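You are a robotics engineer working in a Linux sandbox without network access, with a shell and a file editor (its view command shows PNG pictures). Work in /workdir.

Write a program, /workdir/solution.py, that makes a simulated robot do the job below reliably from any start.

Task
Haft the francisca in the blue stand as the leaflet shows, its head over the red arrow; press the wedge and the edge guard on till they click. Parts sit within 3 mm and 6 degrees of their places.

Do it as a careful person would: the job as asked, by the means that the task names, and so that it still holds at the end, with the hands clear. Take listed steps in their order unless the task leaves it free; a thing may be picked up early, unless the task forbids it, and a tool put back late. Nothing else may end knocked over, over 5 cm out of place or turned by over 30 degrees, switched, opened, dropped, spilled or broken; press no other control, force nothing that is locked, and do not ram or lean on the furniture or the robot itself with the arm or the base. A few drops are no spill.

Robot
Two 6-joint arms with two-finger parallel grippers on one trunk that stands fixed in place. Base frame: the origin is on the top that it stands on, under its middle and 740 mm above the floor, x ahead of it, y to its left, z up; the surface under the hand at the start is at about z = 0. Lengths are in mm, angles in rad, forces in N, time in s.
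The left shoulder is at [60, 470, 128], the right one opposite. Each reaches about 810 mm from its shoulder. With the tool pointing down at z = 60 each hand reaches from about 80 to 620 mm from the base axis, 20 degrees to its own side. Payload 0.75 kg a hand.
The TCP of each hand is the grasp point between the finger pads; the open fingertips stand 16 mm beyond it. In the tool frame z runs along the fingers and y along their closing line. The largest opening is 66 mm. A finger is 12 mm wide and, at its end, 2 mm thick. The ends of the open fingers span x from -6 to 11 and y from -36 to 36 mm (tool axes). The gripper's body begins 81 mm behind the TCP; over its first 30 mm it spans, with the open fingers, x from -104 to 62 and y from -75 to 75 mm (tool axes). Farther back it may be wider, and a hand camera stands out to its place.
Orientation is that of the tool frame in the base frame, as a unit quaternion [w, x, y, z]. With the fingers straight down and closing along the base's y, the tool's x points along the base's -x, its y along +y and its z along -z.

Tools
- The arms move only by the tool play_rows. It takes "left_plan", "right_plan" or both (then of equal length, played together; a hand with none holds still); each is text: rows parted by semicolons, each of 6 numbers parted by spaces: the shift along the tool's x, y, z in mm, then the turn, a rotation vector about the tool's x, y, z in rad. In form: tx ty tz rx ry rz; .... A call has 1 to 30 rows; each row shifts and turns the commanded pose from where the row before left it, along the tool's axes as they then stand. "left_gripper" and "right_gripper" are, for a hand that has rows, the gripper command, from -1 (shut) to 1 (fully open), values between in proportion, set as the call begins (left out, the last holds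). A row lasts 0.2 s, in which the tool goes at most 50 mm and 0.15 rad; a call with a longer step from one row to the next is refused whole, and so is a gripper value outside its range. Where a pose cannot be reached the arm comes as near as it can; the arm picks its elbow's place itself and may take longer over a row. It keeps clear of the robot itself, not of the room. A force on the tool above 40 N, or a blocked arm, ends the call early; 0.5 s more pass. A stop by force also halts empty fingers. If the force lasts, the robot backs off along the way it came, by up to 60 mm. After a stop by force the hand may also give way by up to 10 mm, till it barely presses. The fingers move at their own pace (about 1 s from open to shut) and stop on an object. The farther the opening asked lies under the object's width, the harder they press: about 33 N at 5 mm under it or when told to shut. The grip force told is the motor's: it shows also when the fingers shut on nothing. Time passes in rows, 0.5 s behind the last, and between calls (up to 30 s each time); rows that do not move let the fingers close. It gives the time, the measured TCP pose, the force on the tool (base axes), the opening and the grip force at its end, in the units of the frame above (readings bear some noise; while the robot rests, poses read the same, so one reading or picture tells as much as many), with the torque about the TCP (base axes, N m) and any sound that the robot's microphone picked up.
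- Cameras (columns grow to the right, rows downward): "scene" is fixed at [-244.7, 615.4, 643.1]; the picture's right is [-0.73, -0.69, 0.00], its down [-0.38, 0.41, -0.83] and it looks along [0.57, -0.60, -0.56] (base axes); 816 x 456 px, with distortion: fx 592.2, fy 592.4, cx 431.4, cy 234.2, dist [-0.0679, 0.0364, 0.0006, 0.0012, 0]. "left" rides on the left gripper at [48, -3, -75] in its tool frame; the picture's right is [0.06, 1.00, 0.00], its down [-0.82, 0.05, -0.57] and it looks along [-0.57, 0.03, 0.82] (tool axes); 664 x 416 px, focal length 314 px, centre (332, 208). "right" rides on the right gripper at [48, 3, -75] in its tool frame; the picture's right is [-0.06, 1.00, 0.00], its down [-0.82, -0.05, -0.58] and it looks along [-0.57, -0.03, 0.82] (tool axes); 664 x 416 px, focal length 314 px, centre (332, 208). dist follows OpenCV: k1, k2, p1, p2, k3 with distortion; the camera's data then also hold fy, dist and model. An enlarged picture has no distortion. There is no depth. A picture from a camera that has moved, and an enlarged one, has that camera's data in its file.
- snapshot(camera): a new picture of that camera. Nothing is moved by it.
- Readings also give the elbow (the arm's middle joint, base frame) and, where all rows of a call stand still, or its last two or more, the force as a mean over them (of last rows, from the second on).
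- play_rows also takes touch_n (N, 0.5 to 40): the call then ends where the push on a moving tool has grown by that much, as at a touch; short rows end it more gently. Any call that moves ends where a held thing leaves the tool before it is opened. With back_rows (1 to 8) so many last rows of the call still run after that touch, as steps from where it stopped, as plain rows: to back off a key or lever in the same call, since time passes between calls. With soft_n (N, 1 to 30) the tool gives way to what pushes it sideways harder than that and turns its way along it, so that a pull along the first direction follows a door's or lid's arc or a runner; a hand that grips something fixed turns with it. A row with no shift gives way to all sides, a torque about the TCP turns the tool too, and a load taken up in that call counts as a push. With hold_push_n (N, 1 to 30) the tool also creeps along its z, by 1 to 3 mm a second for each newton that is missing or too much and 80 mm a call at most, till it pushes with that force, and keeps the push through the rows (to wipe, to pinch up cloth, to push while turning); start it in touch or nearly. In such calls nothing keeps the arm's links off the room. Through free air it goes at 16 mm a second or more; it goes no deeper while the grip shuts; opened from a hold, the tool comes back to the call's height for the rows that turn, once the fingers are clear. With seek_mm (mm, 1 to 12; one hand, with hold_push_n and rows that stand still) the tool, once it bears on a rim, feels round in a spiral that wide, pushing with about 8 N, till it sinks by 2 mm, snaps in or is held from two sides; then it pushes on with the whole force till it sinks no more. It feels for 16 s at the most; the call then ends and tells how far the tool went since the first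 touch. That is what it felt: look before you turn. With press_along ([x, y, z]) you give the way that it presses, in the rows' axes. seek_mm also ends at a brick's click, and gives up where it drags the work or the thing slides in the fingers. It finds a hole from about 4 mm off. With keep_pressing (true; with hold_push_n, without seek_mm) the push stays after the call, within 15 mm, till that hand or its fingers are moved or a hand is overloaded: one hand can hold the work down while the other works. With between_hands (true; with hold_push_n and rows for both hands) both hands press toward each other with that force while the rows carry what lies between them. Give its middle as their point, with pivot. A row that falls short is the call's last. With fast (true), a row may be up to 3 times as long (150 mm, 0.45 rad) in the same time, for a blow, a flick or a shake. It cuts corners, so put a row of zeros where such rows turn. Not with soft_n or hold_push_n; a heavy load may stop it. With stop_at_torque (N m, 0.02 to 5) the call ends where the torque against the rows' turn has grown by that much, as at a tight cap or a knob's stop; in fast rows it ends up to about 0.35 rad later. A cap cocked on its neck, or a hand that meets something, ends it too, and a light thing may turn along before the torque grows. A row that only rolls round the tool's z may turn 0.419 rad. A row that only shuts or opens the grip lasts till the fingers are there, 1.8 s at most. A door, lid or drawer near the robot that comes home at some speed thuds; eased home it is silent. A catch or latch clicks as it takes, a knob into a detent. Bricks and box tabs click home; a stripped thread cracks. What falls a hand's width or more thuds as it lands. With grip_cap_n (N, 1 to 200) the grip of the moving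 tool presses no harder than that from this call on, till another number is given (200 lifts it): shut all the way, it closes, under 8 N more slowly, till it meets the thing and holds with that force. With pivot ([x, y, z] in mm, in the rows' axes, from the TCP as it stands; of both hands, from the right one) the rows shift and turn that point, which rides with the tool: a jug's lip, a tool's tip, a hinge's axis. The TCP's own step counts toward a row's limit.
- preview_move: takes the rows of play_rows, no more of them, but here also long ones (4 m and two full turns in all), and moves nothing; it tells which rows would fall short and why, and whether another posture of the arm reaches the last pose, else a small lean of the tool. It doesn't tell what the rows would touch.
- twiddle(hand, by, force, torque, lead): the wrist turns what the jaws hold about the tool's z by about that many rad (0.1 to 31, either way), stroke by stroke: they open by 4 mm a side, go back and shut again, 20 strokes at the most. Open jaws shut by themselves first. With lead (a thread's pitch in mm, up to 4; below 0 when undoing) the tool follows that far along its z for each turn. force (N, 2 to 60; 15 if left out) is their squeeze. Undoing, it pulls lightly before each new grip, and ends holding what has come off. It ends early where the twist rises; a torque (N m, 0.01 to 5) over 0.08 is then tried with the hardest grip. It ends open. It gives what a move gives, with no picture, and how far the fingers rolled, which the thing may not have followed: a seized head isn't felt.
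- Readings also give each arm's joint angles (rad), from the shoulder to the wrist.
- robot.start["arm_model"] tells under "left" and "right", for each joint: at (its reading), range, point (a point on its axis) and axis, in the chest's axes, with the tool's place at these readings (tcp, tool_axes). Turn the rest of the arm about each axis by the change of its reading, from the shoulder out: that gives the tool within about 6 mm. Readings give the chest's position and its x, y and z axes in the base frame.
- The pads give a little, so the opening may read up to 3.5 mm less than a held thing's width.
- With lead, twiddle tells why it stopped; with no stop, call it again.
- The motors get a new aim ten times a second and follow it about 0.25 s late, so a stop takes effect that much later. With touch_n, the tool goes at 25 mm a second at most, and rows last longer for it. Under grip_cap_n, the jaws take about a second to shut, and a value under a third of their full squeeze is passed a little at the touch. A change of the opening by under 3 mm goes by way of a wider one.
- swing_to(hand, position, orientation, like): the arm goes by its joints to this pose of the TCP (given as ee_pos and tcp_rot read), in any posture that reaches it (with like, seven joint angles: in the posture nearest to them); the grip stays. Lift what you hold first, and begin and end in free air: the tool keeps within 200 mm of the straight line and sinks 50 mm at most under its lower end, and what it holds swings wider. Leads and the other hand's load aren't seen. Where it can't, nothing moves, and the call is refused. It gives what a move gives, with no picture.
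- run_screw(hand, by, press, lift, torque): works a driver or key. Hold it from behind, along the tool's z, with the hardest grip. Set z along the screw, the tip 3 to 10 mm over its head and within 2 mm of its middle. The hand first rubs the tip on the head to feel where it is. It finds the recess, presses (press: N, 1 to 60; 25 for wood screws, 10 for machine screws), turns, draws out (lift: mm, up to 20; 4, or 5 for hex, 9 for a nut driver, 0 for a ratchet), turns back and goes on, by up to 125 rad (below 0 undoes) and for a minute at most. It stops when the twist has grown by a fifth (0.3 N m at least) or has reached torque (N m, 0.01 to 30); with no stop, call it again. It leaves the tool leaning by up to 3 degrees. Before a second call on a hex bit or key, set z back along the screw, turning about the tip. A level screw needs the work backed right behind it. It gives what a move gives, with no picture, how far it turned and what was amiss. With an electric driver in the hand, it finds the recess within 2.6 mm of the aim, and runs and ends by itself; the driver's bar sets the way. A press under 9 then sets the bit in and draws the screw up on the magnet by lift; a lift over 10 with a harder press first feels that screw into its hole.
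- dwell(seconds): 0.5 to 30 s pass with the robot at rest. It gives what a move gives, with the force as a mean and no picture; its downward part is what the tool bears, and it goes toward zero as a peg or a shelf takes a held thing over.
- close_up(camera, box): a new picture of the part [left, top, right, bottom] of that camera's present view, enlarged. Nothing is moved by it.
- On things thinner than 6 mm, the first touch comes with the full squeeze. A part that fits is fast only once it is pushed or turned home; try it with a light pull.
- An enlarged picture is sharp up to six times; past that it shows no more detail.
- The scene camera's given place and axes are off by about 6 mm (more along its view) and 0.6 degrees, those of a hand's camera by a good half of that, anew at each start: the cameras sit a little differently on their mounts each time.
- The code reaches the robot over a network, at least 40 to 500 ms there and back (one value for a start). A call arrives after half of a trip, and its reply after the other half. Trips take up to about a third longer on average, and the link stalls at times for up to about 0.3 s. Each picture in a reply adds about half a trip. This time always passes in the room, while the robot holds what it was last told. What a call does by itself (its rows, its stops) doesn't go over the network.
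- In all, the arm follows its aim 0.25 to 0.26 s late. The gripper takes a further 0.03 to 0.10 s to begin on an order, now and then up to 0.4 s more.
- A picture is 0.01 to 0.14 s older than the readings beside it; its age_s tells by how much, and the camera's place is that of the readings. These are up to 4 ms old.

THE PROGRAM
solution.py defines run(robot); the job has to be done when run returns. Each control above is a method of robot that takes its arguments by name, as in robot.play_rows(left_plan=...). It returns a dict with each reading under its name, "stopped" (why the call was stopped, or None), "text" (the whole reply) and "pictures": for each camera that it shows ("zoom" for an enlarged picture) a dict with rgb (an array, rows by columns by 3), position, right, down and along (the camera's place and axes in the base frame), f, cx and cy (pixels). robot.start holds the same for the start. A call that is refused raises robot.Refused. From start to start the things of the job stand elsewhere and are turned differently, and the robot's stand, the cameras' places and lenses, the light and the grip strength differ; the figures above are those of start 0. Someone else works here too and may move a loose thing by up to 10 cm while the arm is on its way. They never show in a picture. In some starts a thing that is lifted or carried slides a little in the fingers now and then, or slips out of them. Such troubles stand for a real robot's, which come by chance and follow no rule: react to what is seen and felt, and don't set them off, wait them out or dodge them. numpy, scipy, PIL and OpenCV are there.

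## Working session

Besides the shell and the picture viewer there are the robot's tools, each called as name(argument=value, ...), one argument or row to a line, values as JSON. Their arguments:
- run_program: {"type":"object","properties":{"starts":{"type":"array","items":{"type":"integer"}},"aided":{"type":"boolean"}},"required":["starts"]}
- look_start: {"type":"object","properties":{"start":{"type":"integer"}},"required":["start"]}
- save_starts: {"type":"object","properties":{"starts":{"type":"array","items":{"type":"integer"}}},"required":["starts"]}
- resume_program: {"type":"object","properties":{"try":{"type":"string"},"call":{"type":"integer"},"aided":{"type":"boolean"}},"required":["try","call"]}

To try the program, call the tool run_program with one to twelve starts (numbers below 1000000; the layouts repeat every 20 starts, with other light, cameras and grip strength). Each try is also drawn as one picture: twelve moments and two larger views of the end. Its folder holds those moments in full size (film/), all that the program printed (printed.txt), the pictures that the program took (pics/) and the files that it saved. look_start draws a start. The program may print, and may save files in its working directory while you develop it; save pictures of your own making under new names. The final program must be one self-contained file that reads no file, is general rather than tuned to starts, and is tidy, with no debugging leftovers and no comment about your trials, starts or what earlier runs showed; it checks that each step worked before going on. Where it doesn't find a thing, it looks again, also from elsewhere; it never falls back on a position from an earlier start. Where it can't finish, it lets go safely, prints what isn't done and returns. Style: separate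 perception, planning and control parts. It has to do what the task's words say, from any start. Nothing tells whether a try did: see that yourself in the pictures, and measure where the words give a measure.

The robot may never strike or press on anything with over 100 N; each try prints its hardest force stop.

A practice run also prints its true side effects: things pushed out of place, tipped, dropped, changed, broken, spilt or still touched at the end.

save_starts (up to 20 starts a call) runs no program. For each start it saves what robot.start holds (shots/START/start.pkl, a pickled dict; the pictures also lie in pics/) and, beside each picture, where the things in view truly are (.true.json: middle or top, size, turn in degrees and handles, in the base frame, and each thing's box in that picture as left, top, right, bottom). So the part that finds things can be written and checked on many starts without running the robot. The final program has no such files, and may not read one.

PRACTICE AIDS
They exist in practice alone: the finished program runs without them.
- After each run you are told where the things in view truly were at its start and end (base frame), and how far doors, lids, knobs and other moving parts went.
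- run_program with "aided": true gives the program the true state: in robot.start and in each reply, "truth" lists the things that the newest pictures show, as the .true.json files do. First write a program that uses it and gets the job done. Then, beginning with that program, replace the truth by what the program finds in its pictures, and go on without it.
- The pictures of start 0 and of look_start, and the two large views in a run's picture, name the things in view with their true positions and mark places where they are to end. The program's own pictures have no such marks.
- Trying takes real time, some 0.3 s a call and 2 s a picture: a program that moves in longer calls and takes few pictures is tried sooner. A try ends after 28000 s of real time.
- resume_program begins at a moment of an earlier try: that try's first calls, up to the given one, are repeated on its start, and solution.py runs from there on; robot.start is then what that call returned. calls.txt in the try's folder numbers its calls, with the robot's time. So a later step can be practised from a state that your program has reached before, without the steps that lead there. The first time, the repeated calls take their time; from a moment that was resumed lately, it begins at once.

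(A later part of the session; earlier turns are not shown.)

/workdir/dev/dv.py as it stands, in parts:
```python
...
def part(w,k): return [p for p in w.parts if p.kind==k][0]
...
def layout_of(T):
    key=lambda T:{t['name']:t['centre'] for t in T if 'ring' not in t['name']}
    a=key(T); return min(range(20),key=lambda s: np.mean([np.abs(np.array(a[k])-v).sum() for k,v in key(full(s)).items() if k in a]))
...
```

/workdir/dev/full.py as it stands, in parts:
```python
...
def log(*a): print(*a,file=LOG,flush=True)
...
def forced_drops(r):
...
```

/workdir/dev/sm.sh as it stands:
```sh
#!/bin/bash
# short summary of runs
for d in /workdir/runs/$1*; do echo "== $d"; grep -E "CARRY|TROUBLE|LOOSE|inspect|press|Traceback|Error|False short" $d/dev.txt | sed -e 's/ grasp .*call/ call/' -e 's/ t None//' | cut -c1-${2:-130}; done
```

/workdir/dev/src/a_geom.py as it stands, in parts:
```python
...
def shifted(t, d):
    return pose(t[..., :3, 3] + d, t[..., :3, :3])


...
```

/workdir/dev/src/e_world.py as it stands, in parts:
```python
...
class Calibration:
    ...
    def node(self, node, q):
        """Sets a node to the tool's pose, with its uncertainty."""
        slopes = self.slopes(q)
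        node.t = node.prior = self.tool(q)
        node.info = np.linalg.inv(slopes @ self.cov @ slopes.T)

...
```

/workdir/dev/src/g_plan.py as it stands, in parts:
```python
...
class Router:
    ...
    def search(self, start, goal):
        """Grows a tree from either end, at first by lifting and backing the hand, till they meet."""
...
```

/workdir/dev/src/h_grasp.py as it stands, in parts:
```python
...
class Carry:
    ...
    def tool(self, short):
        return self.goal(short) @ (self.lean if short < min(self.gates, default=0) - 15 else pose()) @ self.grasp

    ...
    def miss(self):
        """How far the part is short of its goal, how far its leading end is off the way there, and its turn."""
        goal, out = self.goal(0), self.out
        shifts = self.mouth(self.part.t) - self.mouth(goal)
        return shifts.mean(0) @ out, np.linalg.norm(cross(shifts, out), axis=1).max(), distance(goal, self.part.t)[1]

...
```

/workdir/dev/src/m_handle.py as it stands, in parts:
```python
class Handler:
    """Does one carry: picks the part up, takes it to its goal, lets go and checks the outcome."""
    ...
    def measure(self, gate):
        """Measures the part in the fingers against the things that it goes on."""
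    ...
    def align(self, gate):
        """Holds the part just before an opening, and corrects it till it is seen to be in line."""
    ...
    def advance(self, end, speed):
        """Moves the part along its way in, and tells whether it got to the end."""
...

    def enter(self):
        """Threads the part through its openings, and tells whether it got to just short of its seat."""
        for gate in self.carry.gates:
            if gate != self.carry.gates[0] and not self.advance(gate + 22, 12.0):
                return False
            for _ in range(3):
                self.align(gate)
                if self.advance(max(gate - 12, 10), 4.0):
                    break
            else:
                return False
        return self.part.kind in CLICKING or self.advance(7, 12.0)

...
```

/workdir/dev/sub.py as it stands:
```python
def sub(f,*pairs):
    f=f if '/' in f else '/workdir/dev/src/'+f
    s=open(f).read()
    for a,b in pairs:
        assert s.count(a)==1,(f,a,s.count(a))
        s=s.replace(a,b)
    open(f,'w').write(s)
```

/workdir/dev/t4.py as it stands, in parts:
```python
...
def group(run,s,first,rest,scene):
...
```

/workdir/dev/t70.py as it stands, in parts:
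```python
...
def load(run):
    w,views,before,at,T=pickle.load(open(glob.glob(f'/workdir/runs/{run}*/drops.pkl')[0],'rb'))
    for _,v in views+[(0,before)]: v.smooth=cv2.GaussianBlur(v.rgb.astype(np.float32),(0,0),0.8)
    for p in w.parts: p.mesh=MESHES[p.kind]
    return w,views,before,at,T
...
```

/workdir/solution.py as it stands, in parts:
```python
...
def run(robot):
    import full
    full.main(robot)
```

```bash
cd /workdir/dev; python - <<'EOF'
from sub import sub
sub('m_handle.py',('''                self.align(gate)
                if self.advance(max(gate - 12, 10), 4.0):
                    break
''','''                self.align(gate)
                if self.advance(max(gate - 12, 10), 4.0) and (self.part.kind != "head" or self.head_slides_on(gate)):
                    break
'''),
('''    def enter(self):
''','''    def head_slides_on(self, gate):
        """Watches the head go over the haft's tip, since it swivels in the fingers too easily for a catch to be felt."""
        for depth in (12, 27):
            self.measure(gate)
            short, off, turn = self.carry.miss()
            if short > gate - depth + self.LAG or off > 6 or turn > 8 * DEG:
                return False
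            if depth < 27 and not self.advance(gate - 27, 4.0):
                return False
        return True

    def enter(self):
'''))
EOF
grep -n "STATE" /workdir/runs/045_start154/dev.txt | head -8; echo /workdir/runs/045_start154/state06.pkl > resume.txt; sed -n 1,200p full.py
```

```text
2:STATE 1 call 3
56:STATE 2 call 81
90:STATE 3 call 128
124:STATE 4 call 176
154:STATE 5 call 216
181:STATE 6 call 256
203:STATE 7 call 291
223:STATE 8 call 312
"""dev runner: the real job with logging"""
from dv import *
import lib,traceback
LOG=None; N=[0]; T0=time.time(); LIMIT=2700
def log(*a): print(*a,file=LOG,flush=True)
def wrap(cls,name,before=None,after=None):
    f=getattr(cls,name)
    def g(self,*a,**k):
        ctx=before(self,*a,**k) if before else None
        r=f(self,*a,**k)
        if after: after(self,r,ctx,*a,**k)
        return r
    setattr(cls,name,g)
def pic(name,views,bodies,w):
    ims=[overlay(v,bodies,w.known_parts()+w.fixtures,count=200) for v in views]; N[0]+=1
    ims=[cv2.resize(i,(664,416),interpolation=cv2.INTER_AREA) for i in ims]
    if len(ims)>2: ims=[np.vstack([a,b]) for a,b in zip(ims[:2],ims[2:]+[0*ims[0]])]
    cv2.imwrite('o%03d_%s.jpg'%(N[0],name),np.hstack(ims)[:,:,::-1]); return N[0]
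def ms(c): a,b,t=c.miss(); return 'short %.1f off %.1f turn %.1f'%(a,b,t/DEG)
TR={}
def tr(r,p):
    """estimate less truth"""
    c=apply(p.t,p.mesh.middle); T=[t for t in r.last.get('truth',[]) if p.kind==t['name'].split()[-1]]
    if not T: return ''
    t=min(T,key=lambda t:np.linalg.norm(c-t['centre'])); y=np.arctan2(p.t[1,0],p.t[0,0])/DEG; tilt=angle_between(p.t[:3,2],Z*np.sign(p.t[2,2]))/DEG
    return 'E%s y%.0f t%.0f/%s'%((c-t['centre']).round(1),(y-t['yaw']+90)%180-90,tilt,t['tilt'])
def instrument(r):
    def m_after(e,f,ctx,views,bodies,nodes):
        if not nodes: return
        k=pic(bodies[0].kind,views,bodies+e.world.fixtures,e.world)
        log('   fit',k,*['%s %s %s'%(b.kind,np.array([f.support(b,v) for v in views]),tr(r,b)) for b,t in zip(bodies,ctx[0]) if not b.fitted or b is bodies[0].base],'L %.2f'%likeness(f,bodies[0],e.world.bodies()),'arm',*['%.1f/%.1f'%(distance(t,a.t)[0],distance(t,a.t)[1]/DEG) for a,t in zip(e.world.arms.values(),ctx[1]) if a.node in f.free])
    wrap(Eyes,'measure',lambda e,v,b,n:([x.t for x in b],[a.t for a in e.world.arms.values()]),m_after)
    bl0=lib.blind_line
    def bl(fit,views,part,bases,point,way):
        x=bl0(fit,views,part,bases,point,way); log('   blind',x,[(round(fit.found(v,[part],point,120)),round(fit.found(v,bases,point,70))) for v in views]); return x
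    lib.blind_line=bl
    wrap(Eyes,'locate_hand',lambda e,s,v:e.world.arms[s].t,lambda e,x,c,s,v:log('  locate',s,x,G(c,e.world.arms[s].t)))
    wrap(Finder,'identify',None,lambda f,x,c,paint,pt,v:log('  identify',paint,pt.round(),len(v),x))
    wrap(Survey,'search',None,lambda s,x,c:log(' found',*['\n    %s %s %s'%(p.kind,P(p.t),tr(r,p)) for p in s.world.parts if not p.fitted and p.kind not in PLACES],'stand',P(s.world.stand.t),'call',r.n))
    wrap(Arm,'travel',lambda a,*g:r.n,lambda a,x,c,*g:log('  travel',a.side,P(a.state.t).round(),'err %.1f'%min(distance(t,a.state.t)[0] for t in g),'call',r.n))
    def h_before(h):
        c=h.carry; log('CARRY',h.part.kind,h.side,'cost %.1f'%c.cost,'spot',None if c.spot is None else P(c.spot),'w %.0f open %.0f back %.0f'%(c.width,c.opening,c.back),'grasp',P(c.grasp),'call',r.n,'t',r.last.get('clock'))
    wrap(Handler,'run',h_before)
    wrap(Handler,'take',lambda h:h.part.t@h.carry.grasp,lambda h,x,c:log('  take',G(c,h.arm.state.t),'width',h.arm.state.width))
    def ch(h,x,c,v): log('   hold',pic('hold',v,[h.part],h.world) if len(v)==1 else '',round(likeness(Fit(v,[h.part],[],(1.2,),h.world.bodies()),h.part,h.world.bodies()),2),G(c,h.part.t),h.arm.state.width,tr(r,h.part))
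    wrap(Handler,'check_hold',lambda h,v:h.part.t,ch)
    wrap(Handler,'measure',None,lambda h,x,c,g:log('  measure gate',g,ms(h.carry),'lean %.0f'%(distance(pose(),h.carry.lean)[1]/DEG)))
    wrap(Handler,'advance',None,lambda h,x,c,e,s:log('  advance',e,x,ms(h.carry),h.arm.state.force))
    wrap(Handler,'work_loose',lambda h,s:ms(h.carry),lambda h,x,c,s:log('  LOOSE',c,'->',x,ms(h.carry)))
    wrap(Handler,'press',lambda h,*a:r.n,lambda h,x,c,*a:log('  press',r.n-c,ms(h.carry),h.arm.state.force,h.world.sounds))
    wrap(Handler,'inspect',None,lambda h,x,c:log('  inspect',x,ms(h.carry),'twists',np.array([p.twist()/DEG for p in h.world.fitted_parts()+[h.part]]).round(1)))
    wrap(Handler,'align',lambda h,g:r.n,lambda h,x,c,g:log('  aligned',r.n-c,ms(h.carry)))
    def adv(j):
        j.k=getattr(j,'k',0)+1
        if time.time()-T0>LIMIT: raise KeyboardInterrupt
        pickle.dump((j.k,r.n,j.world,j.eyes.samples,j.prepared,{h:(a.joints,a.aim,a.aim_known) for h,a in j.arms.items()},r.start['pictures'] if 0 else {c:{**p,'rgb':np.zeros_like(p['rgb'])} for c,p in r.start['pictures'].items()}),open('state%02d.pkl'%j.k,'wb')); log('STATE',j.k,'call',r.n)
    wrap(Job,'advance',adv)
    def att(j,action):
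        def f():
            try: action()
            except Trouble: raise
            except Exception: log(traceback.format_exc()); print('EXC'); raise
        return att0(j,f)
    att0=Job.attempt; Job.attempt=att
    tinit=Trouble.__init__
    def ti(self,*a): log('  !! TROUBLE',*a,'call',r.n); Exception.__init__(self,*a)
    Trouble.__init__=ti
def forced_drops(r):
    lay=layout_of(r.start['truth']) if r.start.get('truth') else -1; plan=json.load(open('/workdir/dev/drop.json')) if os.path.exists('/workdir/dev/drop.json') else {}
    todo=list(plan.get(str(lay),[])); log('cwd',os.getcwd(),'layout',lay,'drops',todo); travel=Arm.travel
    def tv(a,*goals):
        held=a.state.held
        hit=[d for d in todo if held and d[0]==held.kind]
        if not hit: return travel(a,*goals)
        todo.remove(hit[0]); q=a.route(goals[0]); n=int(len(q)*hit[0][1])
        if n>1: a.follow(forward(a.side,q[1:n+1]),22.)
        log('  FORCED DROP',held.kind,P(held.t)); a.grip(a.state.width+14); a.robot.dwell(seconds=0.5); a.grip(0)
        raise Trouble('the %s was let fall'%held.kind)
    Arm.travel=tv
def main(robot):
    global LOG,T0
    T0=time.time()
    os.system('cp -r /workdir/dev/src src'); LOG=open('dev.txt','w'); r=Rec(robot); instrument(r); forced_drops(r); t0=time.time(); c0=time.process_time()
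    resume=open('/workdir/dev/resume.txt').read().strip() if os.path.exists('/workdir/dev/resume.txt') else ''
    try:
        if resume:
            k,n,w,samples,prep,arms,lens=pickle.load(open(resume,'rb')); r.n=n; r.start=dict(r.start,pictures=lens)
            w.keep_outs=WIDE_KEEP_OUTS; w.walls=[x.moved(w.stand.t) for x in WALLS]; j=Job.__new__(Job); j.k=k-1; j.world=w; j.eyes=Eyes(r,w); j.eyes.samples=samples; j.arms={h:Arm(r,w,h) for h in HANDS}; j.prepared=prep
            for h,a in j.arms.items(): a.joints,a.aim,a.aim_known=arms[h]
            j.survey=Survey(w,j.eyes,j.arms); j.survey.calibrated=True; j.troubles=collections.Counter(); j.planner=Planner(w)
            lib.Job=lambda robot:j
        lib.run(r)
    except BaseException: traceback.print_exc(file=sys.stdout)
    print('calls',r.n,'real',round(time.time()-t0),'cpu',round(time.process_time()-c0))
```

resume_program(
  try="045_start154",
  call=256,
  aided=true,
)

```text
start 154: the program ran to its end; ended at 757 s after 110 calls; force stops 0; side effects: none; picture: runs/046_start154/film.png
truly, at the start (base frame, mm): short hickory haft middle [245.0, -46.0, 25.0], turned 0.0 degrees; brass grip ring middle [191.0, 198.0, 7.0], turned -63.0 degrees; leather grip middle [474.0, 0.0, 45.0], turned -58.0 degrees; brass grip ring middle [358.0, 381.0, 7.0], turned -45.0 degrees; copper collar middle [494.0, -95.0, 14.0], turned 24.0 degrees; blunt francisca head middle [400.0, -324.0, 73.0], turned 91.0 degrees; walnut wedge middle [314.0, -275.0, 32.0], turned -90.0 degrees; red leather edge guard middle [374.0, -192.0, 14.0], turned 174.0 degrees; leaflet middle [597.0, 252.0, 133.0], turned -88.0 degrees
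truly, at the end (base frame, mm): short hickory haft middle [365.0, -22.0, 112.0], turned 90.0 degrees; brass grip ring middle [366.0, -23.0, 135.0], turned -91.0 degrees; leather grip middle [366.0, -22.0, 83.0], turned -90.0 degrees; brass grip ring middle [365.0, -21.0, 31.0], turned -90.0 degrees; copper collar middle [366.0, -24.0, 205.0], turned -92.0 degrees; blunt francisca head middle [365.0, -74.0, 257.0], turned 88.0 degrees; walnut wedge middle [365.0, -25.0, 265.0], turned -92.0 degrees; red leather edge guard middle [364.0, -141.0, 254.0], turned 82.0 degrees; leaflet middle [597.0, 252.0, 133.0], turned -88.0 degrees
The francisca is hafted.
calls 366 real 313 cpu 49
```

```bash
cd /workdir/dev; rm resume.txt; sed -n 2,42p /workdir/runs/046_start154/dev.txt | cut -c1-200
```

```text
STATE 6 call 256
CARRY head right cost 0.8 spot None w 12 open 34 back 50 grasp [48.   0.  32.6] call 256 t 527.5
  travel left [425. 406. 348.] err 2.0 call 257
  travel right [ 402. -348.  108.] err 0.6 call 259
   fit 1 head [0.81] E[ 1.5  4.6 -0.3] y-0 t1/91 L 1.02 arm 1.1/0.2
   fit 2 head [0.8] E[ 1.6  4.6 -0.5] y-0 t1/91 L 1.00 arm 0.6/0.1
  take [-0.2  0.3  0.8 -0.1  0.2 -0.2] width 15.2
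   hold 3 0.87 [ 1.8  0.8  0.4  0.4 -1.4 -1.1] 15.4 E[1.6 4.4 0. ] y44 t1/91
  travel right [367. -61. 335.] err 4.1 call 268
  travel left [269. -18. 303.] err 0.9 call 269
  locate left False [ 0.  0. -0. -0. -0. -0.]
   hold  0.72 [0.5 0.1 1.2 0.4 0.4 0.3] 15.4 E[0.3 3.9 1.6] y9 t1/92
   fit 4 head [0.72 0.46 0.57] E[1.4 2.8 1.1] y9 t1/92 haft [0.   0.6  0.66] E[-0.2  4.   1.1] y-1 t0/0 L 0.76 arm 1.0/0.3 1.9/0.3
   blind None [(220, 0), (121, 156), (288, 182)]
  measure gate 50.7 short 69.4 off 3.0 turn 1.2 lean 0
  aligned 6 short 55.4 off 1.3 turn 0.4
  advance 38.7 True short 39.1 off 1.0 turn 0.3 [11.7 11.6  1.1]
   hold  0.74 [-0.1 -0.2 -0.2 -0.4  0.2 -0.1] 15.4 E[1.7 2.4 0.7] y-8 t1/91
   fit 5 head [0.78 0.4  0.62] E[1.7 3.2 0.7] y-8 t1/91 haft [0.47 0.7  0.79] E[0.7 3.4 0.6] y-1 t0/0 L 0.78 arm 1.3/0.1 0.7/0.1
   blind None [(230, 28), (172, 87), (311, 118)]
  measure gate 50.7 short 39.1 off 0.3 turn 0.8 lean 0
  advance 23.700000000000003 True short 24.1 off 1.1 turn 0.3 [12.1  9.7  0.4]
   hold  0.75 [ 0.   0.1 -0.   0.2 -0.1  0.1] 15.4 E[2.3 3.5 0.8] y22 t0/91
   fit 6 head [0.76 0.36 0.6 ] E[1.8 3.2 0.8] y22 t0/91 haft [0.48 0.7  0.76] E[0.4 4.2 1.1] y-1 t0/0 L 0.76 arm 0.4/0.1 0.6/0.1
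   blind None [(215, 39), (159, 44), (290, 119)]
  measure gate 50.7 short 23.1 off 0.2 turn 0.4 lean 0
  advance 7 True short 9.7 off 0.3 turn 0.5 [ 7.9  8.  -2.4]
  press 2 short 0.1 off 2.5 turn 0.7 [3.2 2.8 5.9] []
   fit 7 head [0.8  0.46 0.63] E[1.  2.6 0.8] y4 t3/93 haft [0.51 0.58 0.65] E[-0.4  3.4  1.8] y-1 t1/1 L 0.81 arm 1.0/0.2 1.1/0.2
  inspect True short -0.2 off 0.2 turn 1.6 twists [-1.  -2.3 -0.9  0.5 -0.5  0.6]
STATE 7 call 293
  travel left [424. 404. 348.] err 2.1 call 294
  travel right [ 424. -407.  349.] err 1.5 call 295
CARRY wedge right cost 1.0 spot None w 20 open 42 back 50 grasp [ 0.  -0.7 43.4] call 297 t None
  travel right [ 275. -272.   80.] err 1.4 call 299
   fit 8 wedge [0.75] E[ 0.8  3.7 -0.2] y2 t4/1 L 1.02 arm 1.3/0.3
   fit 9 wedge [0.81] E[ 2.2  3.7 -1.4] y1 t4/1 L 1.07 arm 0.2/0.1
  take [ 1.2  0.   0.6 -0.2  0.2  0.2] width 19.3
   hold 10 1.08 [ 0.5  2.6  0.4  5.2 -0.8 -0. ] 19.3 E[ 2.5  3.7 -0.5] y1 t1/1
  travel right [368. -25. 342.] err 3.2 call 308
  travel left [359. 181. 324.] err 0.3 call 309
```

```bash
cd /workdir/dev; cat > t101.py <<'EOF'
import glob,re
n=0
for f in sorted(glob.glob('/workdir/runs/0[2345]*/dev.txt')):
    L=open(f).read().split('\n'); run=f.split('/')[3]
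    if int(run[:3])<25: continue
    n+=1
    for i,l in enumerate(L):
        if 'TROUBLE' in l and ('left the tool' in l or ('slipped' in l and 'left the tool' not in L[i-1] and 'let fall' not in L[i-1])):
            j=max(k for k in range(i) if L[k].startswith('CARRY')); 
            print(run,L[j].split()[1:3],re.search(r'grasp (\[.*?\])',L[j]).group(1) if 'grasp' in L[j] else '',[m.split()[0] for m in L[j+1:i]][-3:],re.search(r'row \d+',l).group(0) if 'row' in l else 'slipped')
print(n)
EOF
python t101.py; for s in 151 155 158 143 145; do ./sm.sh 045_start$s | grep -B2 -A1 TROUBLE | cut -c1-150; done
```

```text
028_start17 ['ring', 'left'] [-1.2 -4.4 15.5] ['fit', 'fill', 'take'] row 10
028_start17 ['ring', 'left'] [-1.2 -4.4 15.5] ['take', '!!', '!!'] slipped
028_start17 ['ring', 'left'] [-0.  -4.6 15.5] ['fit', 'fill', 'take'] row 9
028_start17 ['ring', 'left'] [-0.  -4.6 15.5] ['take', '!!', '!!'] slipped
028_start17 ['ring', 'right'] [ 7.1 -0.   9.6] [] slipped
032_start46 ['ring', 'left'] [ 4.8 -0.  13.1] ['fit', 'fit', 'take'] row 10
033_start53 ['guard', 'right'] [3.5 0.  8. ] ['fit', 'take', 'hold'] row 30
036_start48 ['collar', 'left'] [-6.1  1.6  5.9] ['fit', 'fit', 'take'] slipped
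036_start48 ['collar', 'left'] [-6.1  1.6  5.9] ['fit', 'take', '!!'] slipped
== /workdir/runs/045_start151
  !! TROUBLE the right arm finds no clear way call 34
CARRY grip right cost 0.8 spot [ 60. 160.  45.] w 38 open 60 back 50 call 44
--
  inspect True short 0.1 off 0.9 turn 2.8 twists [ 0.  -1.8 -2.7]
CARRY ring right cost 2.1 spot None w 29 open 51 back 50 call 242
  !! TROUBLE the ring is not where it was thought to be call 249
CARRY ring left cost 4.9 spot None w 32 open 54 back 50 call 258
== /workdir/runs/045_start155
  !! TROUBLE the right arm finds no clear way call 33
CARRY haft left cost 1.0 spot None w 30 open 52 back 50 call 42
--
  inspect True short 0.0 off 0.1 turn 1.0 twists [-0.9]
CARRY ring left cost 4.4 spot None w 37 open 48 back 50 call 71
  !! TROUBLE the ring cannot be made out in the fingers call 84
  !! TROUBLE the ring has slipped out of the fingers call 86
CARRY ring left cost 2.1 spot [ 40. 140.   7.] w 29 open 51 back 50 call 98
  inspect True short 0.4 off 0.7 turn 2.4 twists [ 1.4 -0.8]
CARRY grip left cost 0.6 spot None w 30 open 52 back 50 call 234
  !! TROUBLE the grip is not where it was thought to be call 239
CARRY grip left cost 1.0 spot None w 37 open 59 back 50 call 246
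--
  inspect True short 0.4 off 0.7 turn 0.1 twists [ 1.2 -0.8  0.1]
CARRY ring left cost 4.5 spot None w 30 open 52 back 50 call 301
  !! TROUBLE the ring is not between the fingers as it should be call 313
CARRY ring left cost 0.7 spot None w 37 open 59 back 50 call 321
--
  inspect True short -0.7 off 0.3 turn 0.3 twists [ 0.5 -0.8  0.1 -0.9 -0.  -0.1  0.2]
CARRY guard right cost 0.0 spot None w 15 open 37 back 50 call 473
  !! TROUBLE the guard is not where it was thought to be call 477
CARRY guard right cost 0.0 spot None w 15 open 37 back 50 call 487
  inspect True short 1.5 off 0.4 turn 0.8 twists [ 0.6 -0.8 -0.8]
CARRY ring right cost 3.2 spot None w 34 open 56 back 50 call 163
  !! TROUBLE the right arm was stopped: stopped in row 10 (right hand): the held thing left the tool; the commanded pose is now th
  !! TROUBLE the ring has slipped out of the fingers call 177
CARRY ring left cost 2.6 spot None w 37 open 59 back 50 call 191
  !! TROUBLE the ring does not lie in the fingers as it should call 214
  press 2 short -0.1 off 3.3 turn 0.5 [-3.   4.7  5.8] []
== /workdir/runs/045_start145
  !! TROUBLE the right arm finds no clear way call 29
CARRY haft left cost 0.8 spot None w 30 open 52 back 50 call 42
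--
  inspect True short 0.6 off 0.6 turn 0.7 twists [-0.1  2.   0.7]
CARRY ring left cost 3.6 spot None w 30 open 52 back 50 call 163
  !! TROUBLE the ring is not where it was thought to be call 169
CARRY ring left cost 2.3 spot [140.  80.   7.] w 37 open 59 back 50 call 178Traceback (most recent call last):
  File "/workdir/dev/t101.py", line 9, in <module>
    j=max(k for k in range(i) if L[k].startswith('CARRY'));
ValueError: max() iterable argument is empty
```

```bash
cd /workdir/dev; sed -i "s/j=max(k for k in range(i) if L\[k\].startswith('CARRY')); /j=max([k for k in range(i) if L[k].startswith('CARRY')] or [0]); /" t101.py; python t101.py | tail -n +10; for x in 151:"call 242" 158:"call 234" 158:"call 473" 145:"call 163" 155:"call 71 " 158:"call 301"; do s=${x%%:*}; grep -A16 "CARRY.*${x#*:}" /workdir/runs/045_start$s/dev.txt | sed -n '1,/TROUBLE/p' | cut -c1-160; grep -A30 "CARRY.*${x#*:}" /workdir/runs/045_start$s/dev.txt | grep -A6 " found" | grep "E\[" | head -3|cut -c1-100; done
```

```text
039_start78 ['left', '[230.']  ['fit', 'fit', 'take'] row 14
039_start78 ['left', '[230.']  ['take', 'hold', 'travel'] slipped
039_start78 ['left', '[230.']  ['hold', 'travel', '!!'] slipped
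039_start78 ['left', '[230.']  ['travel', '!!', '!!'] slipped
039_start78 ['left', '[230.']  ['!!', '!!', '!!'] slipped
039_start78 ['left', '[230.']  ['!!', '!!', '!!'] slipped
039_start78 ['left', '[230.']  ['travel', 'locate', 'travel'] slipped
043_start119 ['head', 'right'] [56.1  0.  27.9] ['fit', 'fit', 'take'] row 20
044_start119 ['head', 'right'] [63.1  0.  33.1] ['fit', 'fit', 'take'] row 17
044_start119 ['head', 'right'] [63.1  0.  33.1] ['locate', 'fit', 'take'] row 18
044_start119 ['head', 'right'] [63.1  0.  33.1] ['locate', 'fit', 'take'] row 19
045_start143 ['ring', 'right'] [ 2.5 -2.5 11.3] ['fit', 'fit', 'take'] row 10
045_start155 ['ring', 'left'] [-0.9 -3.4 11.3] ['fit', 'take', '!!'] slipped
045_start159 ['guard', 'right'] [-8.1  7.2  0. ] ['fit', 'fit', 'take'] row 8
045_start159 ['ring', 'right'] [ 2.5 -2.5 11.3] ['fit', 'fit', 'take'] row 11
55
CARRY ring right cost 2.1 spot None w 29 open 51 back 50 grasp [ 3.5 -0.  11.3] call 242 t None
  travel left [422. 404. 351.] err 3.1 call 243
  travel right [420.   7. 141.] err 0.5 call 246
   fit 35 ring [0.68] E[-2.  -1.9  0.6] y1 t0/0 L 0.97 arm 2.4/0.2
  travel right [475.  19.  52.] err 4.8 call 248
   fit 36 ring [0.14] E[ 60.7 -61.8   1.2] y17 t0/0 L -0.18 arm 0.8/0.2
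  locate right True [-0.1 -0.6 -1.   0.2 -0.   0. ]
   fit 37 ring [0.18] E[ 70.5 -59.    0.8] y17 t0/0 L -0.14 arm 0.3/0.0
  !! TROUBLE the ring is not where it was thought to be call 249
    ring [417.4 129.3   7. ] E[-0.6  0.3  0. ] y-0 t0/0 
    collar [401.4 -67.4  14. ] E[ 2.4 -1.4  0. ] y0 t0/0 
    guard [  79.6 -161.3   13.8] E[-1.4 -0.3 -0.1] y0 t0/0 stand [315.1  79.7  -0. ] call 258
CARRY grip left cost 0.6 spot None w 30 open 52 back 50 grasp [-2.2  0.   4. ] call 234 t None
  travel right [ 424. -406.  351.] err 1.4 call 235
  travel left [360. 238.  63.] err 2.3 call 238
   fit 38 grip [0.14] E[19.9 -1.1  6.5] y80 t79/82 L 0.20 arm 2.3/0.4
  locate left True [-1.  -1.3  1.6 -0.4  0.1  0.1]
   fit 39 grip [0.26] E[16.4 14.7 11.3] y-0 t80/82 L 0.38 arm 0.1/0.0
  !! TROUBLE the grip is not where it was thought to be call 239
    grip [314.9 142.   20.9] E[-1.1 -0.  -0.1] y0 t82/82 
    ring [333.2 354.4  14.9] E[ 1.2 -3.6 -2.1] y-13 t3/0 
    collar [ 77.9 120.2  13.1] E[-1.1 -3.8 -0.9] y0 t1/0 
CARRY guard right cost 0.0 spot None w 15 open 37 back 50 grasp [2.1 0.  8.5] call 473 t None
  travel left [422. 406. 351.] err 2.2 call 474
  travel right [ 332. -457.   72.] err 1.7 call 476
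   fit 81 guard [0.05] E[ 62.4 -36.6  -0.5] y3 t0/0 L -0.28 arm 0.8/0.2
  locate right True [-0.2 -0.2 -0.8  0.2 -0.   0. ]
   fit 82 guard [0.06] E[ 64.2 -30.8  -0.5] y-6 t0/0 L -0.22 arm 0.4/0.1
  !! TROUBLE the guard is not where it was thought to be call 477
    guard [ 283.1 -418.4   13.4] E[ 0.1 -0.4 -0.5] y0 t0/0 stand [314.1  30.2   0. ] call 487
   fit 83 guard [0.81] E[ 1.9 -0.  -0.6] y0 t0/0 L 1.13 arm 0.5/0.2
   fit 84 guard [0.81] E[ 2.4 -0.2 -0.5] y0 t0/0 L 1.13 arm 0.3/0.1
CARRY ring left cost 3.6 spot None w 30 open 52 back 50 grasp [-3.1 -0.8 12.6] call 163 t None
  travel right [ 422. -406.  351.] err 2.4 call 164
  travel left [462. 154.  81.] err 2.7 call 168
   fit 21 ring [0.04] E[14.7 78.1  0.1] y24 t0/0 L -0.28 arm 1.0/0.2
  locate left False [ 0. -0.  0.  0.  0. -0.]
   fit 22 ring [0.05] E[14.6 80.8  0.1] y22 t0/0 L -0.27 arm 1.1/0.2
  !! TROUBLE the ring is not where it was thought to be call 169
    ring [441.2  86.6   7. ] E[-2.8  0.6  0. ] y-1 t0/0 
    collar [365.8 435.5  14. ] E[-0.2 -0.5  0. ] y-0 t0/0 
    guard [ 231.7 -375.7   13.4] E[-1.3 -1.7 -0.5] y-0 t0/0 stand [364.8  29.6  -0. ] call 178
CARRY ring left cost 4.4 spot None w 37 open 48 back 50 grasp [-0.9 -3.4 11.3] call 71 t None
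  travel right [ 423. -405.  350.] err 1.8 call 72
  travel left [316. 171.  82.] err 2.4 call 74
   fit 6 ring [0.74] E[ 2.3 -1.4  1. ] y-1 t1/0 L 1.04 arm 2.1/0.5
  travel left [274. 183.  48.] err 3.8 call 76
   fit 7 ring [0.62] E[ 0.3 -1.3  0.7] y-1 t1/0 L 0.91 arm 0.9/0.5
   fit 8 ring [0.65] E[ 0.4 -1.1  0.5] y-1 t1/0 L 0.94 arm 0.3/0.3
  take [-0.5 -0.5 -0.1 -0.1  0.2 -0.3] width 35.2
  !! TROUBLE the ring cannot be made out in the fingers call 84
    ring [330.8 184.9   7. ] E[ 0.8 -1.1  0. ] y-0 t0/0 
    grip [307.6  71.2  53.6] E[ 0.6 -0.8  0.6] y-1 t0/0 
    ring [ 14.8 291.7   7. ] E[ 2.8 -1.3  0. ] y1 t0/0 
CARRY ring left cost 4.5 spot None w 30 open 52 back 50 grasp [-4.1  1.1 13.4] call 301 t None
  travel right [ 424. -406.  352.] err 1.9 call 302
  travel left [293. 334.  62.] err 3.7 call 305
   fit 51 ring [0.5] E[-4.5 -0.3  0.5] y-12 t0/0 L 0.78 arm 2.5/0.4
   fit 52 ring [0.53] E[-5.2 -0.8  1.5] y-11 t2/0 L 0.80 arm 1.4/0.2
  !! TROUBLE the ring is not between the fingers as it should be call 313
    ring [345.4 366.8  19.2] E[-1.6  0.8  2.2] y-1 t0/0 
    collar [ 77.9 120.2  13.1] E[-1.1 -3.8 -0.9] y0 t1/0 
    guard [ 338.4 -455.7   13.4] E[ 0.4 -0.7 -0.5] y0 t0/0 stand [314.1  30.2   0. ] call 321
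```

```bash
cd /workdir/dev; python - <<'EOF'
s=open('full.py').read()
s=s.replace("def main(robot):","""def forced_misses(r):
    lay=layout_of(r.start['truth']) if r.start.get('truth') else -1; plan=json.load(open('/workdir/dev/miss.json')) if os.path.exists('/workdir/dev/miss.json') else {}
    todo=list(plan.get(str(lay),[])); align=Handler.align
    def al(h,gate):
        align(h,gate); p=h.part
        hit=[d for d in todo if d[0]==p.kind]
        if not hit: return
        todo.remove(hit[0]); t=shifted(p.t,-np.array(hit[0][1],float)); p.node.t=inv(h.arm.state.t)@t; h.carry.grasp=inv(p.node.t)
        log('  FORCED MISS',hit[0]); h.arm.go(h.carry.tool(gate+7),5.0)
    Handler.align=al
def main(robot):""").replace("forced_drops(r); t0","forced_drops(r); forced_misses(r); t0")
open('full.py','w').write(s)
import json
json.dump({"0":[["haft",[5,0,0]],["ring",[0,7,0]],["head",[6,0,0]],["wedge",[4,0,0]],["guard",[6,0,0]]],
 "6":[["haft",[0,6,0]],["ring",[7,0,0]],["collar",[5,0,0]],["head",[0,-6,0]],["wedge",[0,6,0]]],
 "13":[["grip",[7,0,0]],["collar",[0,-5,0]],["head",[0,6,0]],["guard",[-4,0,0]]],
 "1":[["ring",[-6,-5,0]],["grip",[0,8,0]],["head",[-4.5,0,0]],["wedge",[-3,0,0]],["guard",[0,0,6]]]},open('miss.json','w'))
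EOF
cat sm.sh; sed -i 's/FORCED DROP/FORCED/' sm.sh
```

```text
#!/bin/bash
# short summary of runs
for d in /workdir/runs/$1*; do echo "== $d"; grep -E "CARRY|TROUBLE|LOOSE|inspect|press|Traceback|Error|False short" $d/dev.txt | sed -e 's/ grasp .*call/ call/' -e 's/ t None//' | cut -c1-${2:-130}; done
```

run_program(
  starts=[140,146,153,141],
  aided=true,
)

```text
start 140: the program ran to its end; ended at 1087 s after 518 calls; force stops 0; side effects: none; picture: runs/047_start140/film.png
truly, at the start (base frame, mm): short hickory haft middle [195.0, -46.0, 25.0], turned 0.0 degrees; brass grip ring middle [507.0, -17.0, 7.0], turned -117.0 degrees; leather grip middle [171.0, 244.0, 18.0], turned 95.0 degrees; brass grip ring middle [422.0, 296.0, 7.0], turned 140.0 degrees; copper collar middle [270.0, -18.0, 22.0], turned 14.0 degrees; blunt francisca head middle [350.0, -324.0, 73.0], turned 91.0 degrees; walnut wedge middle [264.0, -275.0, 32.0], turned -90.0 degrees; red leather edge guard middle [249.0, -484.0, 14.0], turned -28.0 degrees; leaflet middle [564.0, 240.0, 133.0], turned -90.0 degrees
truly, at the end (base frame, mm): short hickory haft middle [316.0, -22.0, 112.0], turned 89.0 degrees; brass grip ring middle [315.0, -20.0, 31.0], turned -90.0 degrees; leather grip middle [316.0, -22.0, 83.0], turned -88.0 degrees; brass grip ring middle [316.0, -23.0, 135.0], turned 90.0 degrees; copper collar middle [317.0, -24.0, 205.0], turned -92.0 degrees; blunt francisca head middle [316.0, -74.0, 257.0], turned 100.0 degrees; walnut wedge middle [317.0, -24.0, 265.0], turned -92.0 degrees; red leather edge guard middle [315.0, -141.0, 254.0], turned -86.0 degrees; leaflet middle [564.0, 240.0, 133.0], turned -90.0 degrees
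Trouble: the head does not lie in the fingers as it should
Trouble: the right arm was stopped: stopped in row 7 (right hand): the held thing left the tool; the commanded pose is now the measured one
The francisca is hafted.
calls 518 real 1537 cpu 231

start 146: the program ran to its end; ended at 577 s after 255 calls; force stops 1, the hardest at 45 N; side effects: fr grip is still touched; picture: runs/047_start146/film.png
truly, at the start (base frame, mm): short hickory haft middle [195.0, -46.0, 25.0], turned 0.0 degrees; brass grip ring middle [322.0, -76.0, 15.0], turned 121.0 degrees; leather grip middle [428.0, 16.0, 15.0], turned 99.0 degrees; brass grip ring middle [268.0, 78.0, 7.0], turned 1.0 degrees; copper collar middle [63.0, 89.0, 14.0], turned 4.0 degrees; blunt francisca head middle [350.0, -324.0, 73.0], turned 91.0 degrees; walnut wedge middle [264.0, -275.0, 32.0], turned -90.0 degrees; red leather edge guard middle [483.0, -117.0, 14.0], turned -74.0 degrees; leaflet middle [545.0, 307.0, 133.0], turned -95.0 degrees
truly, at the end (base frame, mm): short hickory haft middle [316.0, -22.0, 112.0], turned 90.0 degrees; leather grip middle [317.0, -22.0, 88.0], turned 93.0 degrees; copper collar middle [63.0, 89.0, 14.0], turned 4.0 degrees; blunt francisca head middle [350.0, -324.0, 73.0], turned 91.0 degrees; walnut wedge middle [264.0, -275.0, 32.0], turned -90.0 degrees; red leather edge guard middle [483.0, -117.0, 14.0], turned -74.0 degrees; leaflet middle [545.0, 307.0, 133.0], turned -95.0 degrees
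Trouble: the grip does not lie in the fingers as it should
Trouble: there is no spot for the grip
Trouble: there is no spot for the grip
Trouble: the left arm was stopped: stopped in row 5 (left hand): the force on the tool passed its limit at 45 N (the readings are from after the stop); the commanded pose is now the measured one
Trouble: the left arm finds no clear way
Trouble: the left arm finds no clear way
Trouble: the left arm finds no clear way
Trouble: the left arm finds no clear way
Trouble: the left arm finds no clear way
Trouble: the left arm finds no clear way
Not done: grip, ring, collar, head, wedge, guard
calls 255 real 931 cpu 202

start 153: the program ran to its end; ended at 2051 s after 765 calls; force stops 0; side effects: none; picture: runs/047_start153/film.png
truly, at the start (base frame, mm): short hickory haft middle [195.0, -46.0, 25.0], turned 0.0 degrees; brass grip ring middle [330.0, -128.0, 15.0], turned -112.0 degrees; leather grip middle [429.0, 65.0, 15.0], turned -164.0 degrees; brass grip ring middle [261.0, 112.0, 14.0], turned -63.0 degrees; copper collar middle [278.0, 399.0, 14.0], turned 101.0 degrees; blunt francisca head middle [350.0, -324.0, 73.0], turned 91.0 degrees; walnut wedge middle [264.0, -275.0, 32.0], turned -90.0 degrees; red leather edge guard middle [135.0, -229.0, 14.0], turned 106.0 degrees; leaflet middle [541.0, 230.0, 133.0], turned -86.0 degrees
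truly, at the end (base frame, mm): short hickory haft middle [316.0, -22.0, 112.0], turned -91.0 degrees; brass grip ring middle [316.0, -22.0, 135.0], turned 89.0 degrees; leather grip middle [316.0, -22.0, 83.0], turned 88.0 degrees; brass grip ring middle [315.0, -21.0, 31.0], turned -92.0 degrees; copper collar middle [317.0, -23.0, 205.0], turned -92.0 degrees; blunt francisca head middle [317.0, -73.0, 257.0], turned 103.0 degrees; walnut wedge middle [317.0, -24.0, 265.0], turned -92.0 degrees; red leather edge guard middle [316.0, -140.0, 254.0], turned 94.0 degrees; leaflet middle [541.0, 230.0, 133.0], turned -86.0 degrees
Trouble: the haft does not go home
Trouble: the haft is not where it was thought to be
Trouble: the haft does not lie in the fingers as it should
Trouble: the haft is not between the fingers as it should be
Trouble: cannot find the haft
Trouble: the left arm finds no clear way
Trouble: the head does not lie in the fingers as it should
The francisca is hafted.
calls 765 real 2609 cpu 754

start 141: the program ran to its end; ended at 1217 s after 615 calls; force stops 0; side effects: none; picture: runs/047_start141/film.png
truly, at the start (base frame, mm): short hickory haft middle [245.0, 4.0, 25.0], turned 0.0 degrees; brass grip ring middle [486.0, 27.0, 7.0], turned 13.0 degrees; leather grip middle [311.0, 241.0, 55.0], turned -40.0 degrees; brass grip ring middle [473.0, 345.0, 7.0], turned 144.0 degrees; copper collar middle [417.0, 129.0, 14.0], turned 43.0 degrees; blunt francisca head middle [400.0, -274.0, 73.0], turned 91.0 degrees; walnut wedge middle [314.0, -225.0, 32.0], turned -90.0 degrees; red leather edge guard middle [442.0, -46.0, 19.0], turned -24.0 degrees; leaflet middle [614.0, 290.0, 133.0], turned -90.0 degrees
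truly, at the end (base frame, mm): short hickory haft middle [366.0, 28.0, 112.0], turned 89.0 degrees; brass grip ring middle [366.0, 29.0, 31.0], turned 90.0 degrees; leather grip middle [366.0, 28.0, 83.0], turned -92.0 degrees; brass grip ring middle [366.0, 27.0, 135.0], turned 93.0 degrees; copper collar middle [366.0, 26.0, 205.0], turned -90.0 degrees; blunt francisca head middle [367.0, -24.0, 257.0], turned 105.0 degrees; walnut wedge middle [367.0, 25.0, 265.0], turned -91.0 degrees; red leather edge guard middle [368.0, -91.0, 254.0], turned 95.0 degrees; leaflet middle [614.0, 290.0, 133.0], turned -90.0 degrees
Trouble: the collar is not where it was thought to be
Trouble: the ring does not lie in the fingers as it should
Trouble: the head does not lie in the fingers as it should
Trouble: the right arm was stopped: stopped in row 8 (right hand): the held thing left the tool; the commanded pose is now the measured one
The francisca is hafted.
calls 615 real 1708 cpu 278
```

```bash
cd /workdir/dev; sed -i 's/CARRY|TROUBLE/CARRY|FORCED|TROUBLE/' sm.sh; ./sm.sh 047_start146; grep -A40 "CARRY grip.*spot None" /workdir/runs/047_start146/dev.txt | cut -c1-200 | tail -42
```

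```text
== /workdir/runs/047_start146
  !! TROUBLE the right arm finds no clear way call 35
CARRY haft right cost 1.1 spot None w 30 open 52 back 50 call 43
  FORCED MISS ['haft', [0, 6, 0]]
  LOOSE short 59.5 off 6.7 turn 1.5 -> False short 58.3 off 7.2 turn 1.5
  advance 48.0 False short 58.3 off 7.2 turn 1.5 [-1.4 -9.4  4.8]
  press 2 short -0.1 off 1.6 turn 0.3 [-1.4  1.5  4.9] []
  inspect True short -0.1 off 0.1 turn 0.4 twists [-0.2]
CARRY ring right cost 2.2 spot None w 29 open 51 back 50 call 92
  FORCED MISS ['ring', [7, 0, 0]]
  LOOSE short 243.1 off 2.7 turn 1.9 -> True short 232.1 off 0.2 turn 0.2
  press 2 short -0.3 off 2.0 turn 0.8 [-3.3 -5.7  8.9] []
  inspect True short -0.2 off 0.4 turn 3.9 twists [-0.1  3.7]
CARRY grip left cost 5.4 spot None w 37 open 59 back 28 call 154
CARRY grip left cost 8.3 spot None w 37 open 59 back 28 call 159
  !! TROUBLE the grip does not lie in the fingers as it should call 179
  !! TROUBLE there is no spot for the grip call 182
  !! TROUBLE there is no spot for the grip call 183
  press 68 short 36.2 off 1.2 turn 0.7 [-1.1  6.5  8.6] []
  !! TROUBLE the left arm was stopped: stopped in row 5 (left hand): the force on the tool passed its limit at 45 N (the readings 
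  !! TROUBLE the left arm finds no clear way call 255
  !! TROUBLE the left arm finds no clear way call 255
  !! TROUBLE the left arm finds no clear way call 255
  !! TROUBLE the left arm finds no clear way call 255
  !! TROUBLE the left arm finds no clear way call 255
  !! TROUBLE the left arm finds no clear way call 255
  !! TROUBLE the left arm finds no clear way call 255
CARRY grip left cost 5.4 spot None w 37 open 59 back 28 grasp [-2.1 -7.7 21.5] call 154 t None
  travel right [ 423. -406.  352.] err 2.3 call 155
  travel left [345.  96.  57.] err 1.2 call 158
   fit 18 grip [0.69] E[ 0.1  1.4 -0.3] y-0 t90/90 L 0.98 arm 0.8/0.6
STATE 4 call 159
CARRY grip left cost 8.3 spot None w 37 open 59 back 28 grasp [-2.1 -7.7  3.5] call 159 t None
  travel left [432.  20.  51.] err 1.2 call 161
   fit 19 grip [0.85] E[0.8 0.5 0.1] y-0 t90/90 L 1.18 arm 1.0/0.2
   fit 20 grip [0.84] E[0.9 0.6 0.1] y-0 t90/90 L 1.16 arm 0.2/0.1
  take [ 1.1  2.8  0.7 -0.6  0.4 -0.4] width 35.5
   hold 21 1.07 [-3.3  0.5  0.8  0.2 -0.3 -0.1] 35.5 E[0.9 0.1 0.1] y-0 t90/90
  travel left [306. -19. 348.] err 3.7 call 173
  travel right [ 263. -199.  329.] err 1.4 call 174
  locate right True [-0.  -0.4 -0.6  0.1 -0.   0. ]
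   hold  0.89 [-0.4 -2.2 -0.8 -0.4  0.  -0.1] 35.5 E[-0.4  0.4 -0.1] y-0 t1/1
   fit 22 grip [0.56 0.78 0.72] E[-1.9  0.9 -0.6] y-1 t1/1 haft [0.   0.61 0.68] E[-0.3  1.1 -0.2] y1 t0/0 L 0.95 arm 0.5/0.5 1.3/0.2
   blind None [(119, 0), (81, 129), (212, 92)]
  !! TROUBLE the grip does not lie in the fingers as it should call 179
  travel right [ 423. -405.  350.] err 1.6 call 182
  !! TROUBLE there is no spot for the grip call 182
  !! TROUBLE there is no spot for the grip call 183
  press 68 short 36.2 off 1.2 turn 0.7 [-1.1  6.5  8.6] []
STATE 5 call 254
  !! TROUBLE the left arm was stopped: stopped in row 5 (left hand): the force on the tool passed its limit at 45 N (the readings are from after the stop); the commanded pose is now the measured one c
STATE 6 call 255
  !! TROUBLE the left arm finds no clear way call 255
STATE 7 call 255
  !! TROUBLE the left arm finds no clear way call 255
STATE 8 call 255
  !! TROUBLE the left arm finds no clear way call 255
STATE 9 call 255
  !! TROUBLE the left arm finds no clear way call 255
STATE 10 call 255
  !! TROUBLE the left arm finds no clear way call 255
  !! TROUBLE the left arm finds no clear way call 255
  !! TROUBLE the left arm finds no clear way call 255
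```

```bash
cd /workdir/dev; ./sm.sh 047_start153 | head -50
```

```text
== /workdir/runs/047_start153
CARRY grip left cost 3.6 spot [ 80. 160.  45.] w 37 open 59 back 50 call 48
  press 2 short 0.5 off 2.9 turn 1.1 [ 0.6  2.2 16. ] []
CARRY haft right cost 1.1 spot None w 30 open 52 back 50 call 75
  press 2 short 2.3 off 2.5 turn 0.6 [-1.   2.2  4.1] []
  inspect True short 52.5 off 0.3 turn 1.3 twists [1.3]
  LOOSE short 43.4 off 11.5 turn 3.2 -> False short 41.6 off 6.7 turn 1.2
  advance 5 False short 41.6 off 6.7 turn 1.2 [ -0.2 -10.4   5. ]
  press 1 short 27.2 off 12.8 turn 3.1 [-1.6 -0.9 20. ] []
  inspect True short 52.6 off 0.4 turn 2.6 twists [2.6]
  LOOSE short 47.1 off 13.4 turn 3.7 -> False short 45.7 off 5.4 turn 1.2
  advance 5 False short 45.7 off 5.4 turn 1.2 [  0.  -10.7   5.1]
  press 1 short 30.4 off 14.3 turn 3.5 [-1.  -0.5 21.1] []
  inspect True short 52.8 off 0.5 turn 0.7 twists [0.7]
  LOOSE short 46.2 off 12.6 turn 3.6 -> False short 44.4 off 4.5 turn 1.1
  advance 5 False short 44.4 off 4.5 turn 1.1 [ -1.1 -10.3   5.1]
  press 1 short 30.4 off 14.0 turn 3.6 [-0.9 -1.  21.7] []
  inspect True short 52.6 off 0.5 turn 0.9 twists [0.9]
  !! TROUBLE the haft does not go home call 174
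CARRY haft left cost 0.0 spot None w 22 open 44 back 50 call 174
  !! TROUBLE the haft is not where it was thought to be call 182
CARRY haft left cost 0.0 spot None w 22 open 44 back 50 call 187
  !! TROUBLE the haft does not lie in the fingers as it should call 215
  press 2 short -0.8 off 3.2 turn 0.9 [ 0.9 -1.8  3.9] []
CARRY haft right cost 0.2 spot None w 30 open 52 back 50 call 228
  !! TROUBLE the haft is not between the fingers as it should be call 241
  !! TROUBLE cannot find the haft call 308
CARRY haft left cost 2.8 spot None w 30 open 52 back 50 call 312
CARRY haft left cost 3.9 spot None w 30 open 52 back 50 call 318
  !! TROUBLE the left arm finds no clear way call 330
  press 2 short -0.7 off 1.5 turn 0.4 [-0.4  0.5 13.6] []
CARRY haft left cost 4.7 spot None w 30 open 52 back 50 call 342
  press 2 short -0.8 off 1.7 turn 0.5 [-1.  -2.4  7.6] []
  inspect True short 0.0 off 0.2 turn 3.1 twists [3.1]
  press 3 short 0.1 off 2.7 turn 0.8 [-1.8  1.8  8.7] []
  inspect True short 0.1 off 0.4 turn 0.9 twists [-0.9]
CARRY ring left cost 1.0 spot None w 37 open 48 back 50 call 393
CARRY ring left cost 1.1 spot None w 32 open 54 back 50 call 401
  press 3 short -1.3 off 1.2 turn 0.7 [-0.2  4.9 10.8] []
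  inspect True short -0.3 off 0.6 turn 1.2 twists [-0.7 -0.1]
CARRY grip left cost 0.2 spot None w 38 open 60 back 50 call 444
  FORCED MISS ['grip', [7, 0, 0]]
  LOOSE short 229.1 off 1.9 turn 1.2 -> True short 215.2 off 1.1 turn 0.3
  press 3 short -1.6 off 1.3 turn 0.8 [-0.1  4.   8.9] []
  inspect True short 0.4 off 0.5 turn 0.2 twists [-1.  -0.1 -0.1]
CARRY ring right cost 0.2 spot None w 37 open 59 back 50 call 507
  press 2 short 0.1 off 1.6 turn 0.5 [-0.1  0.3  7.5] []
  inspect True short 0.2 off 0.5 turn 1.4 twists [-1.1 -0.  -0.2 -0.6]
CARRY collar left cost 0.8 spot None w 25 open 47 back 50 call 551
  FORCED MISS ['collar', [0, -5, 0]]
```

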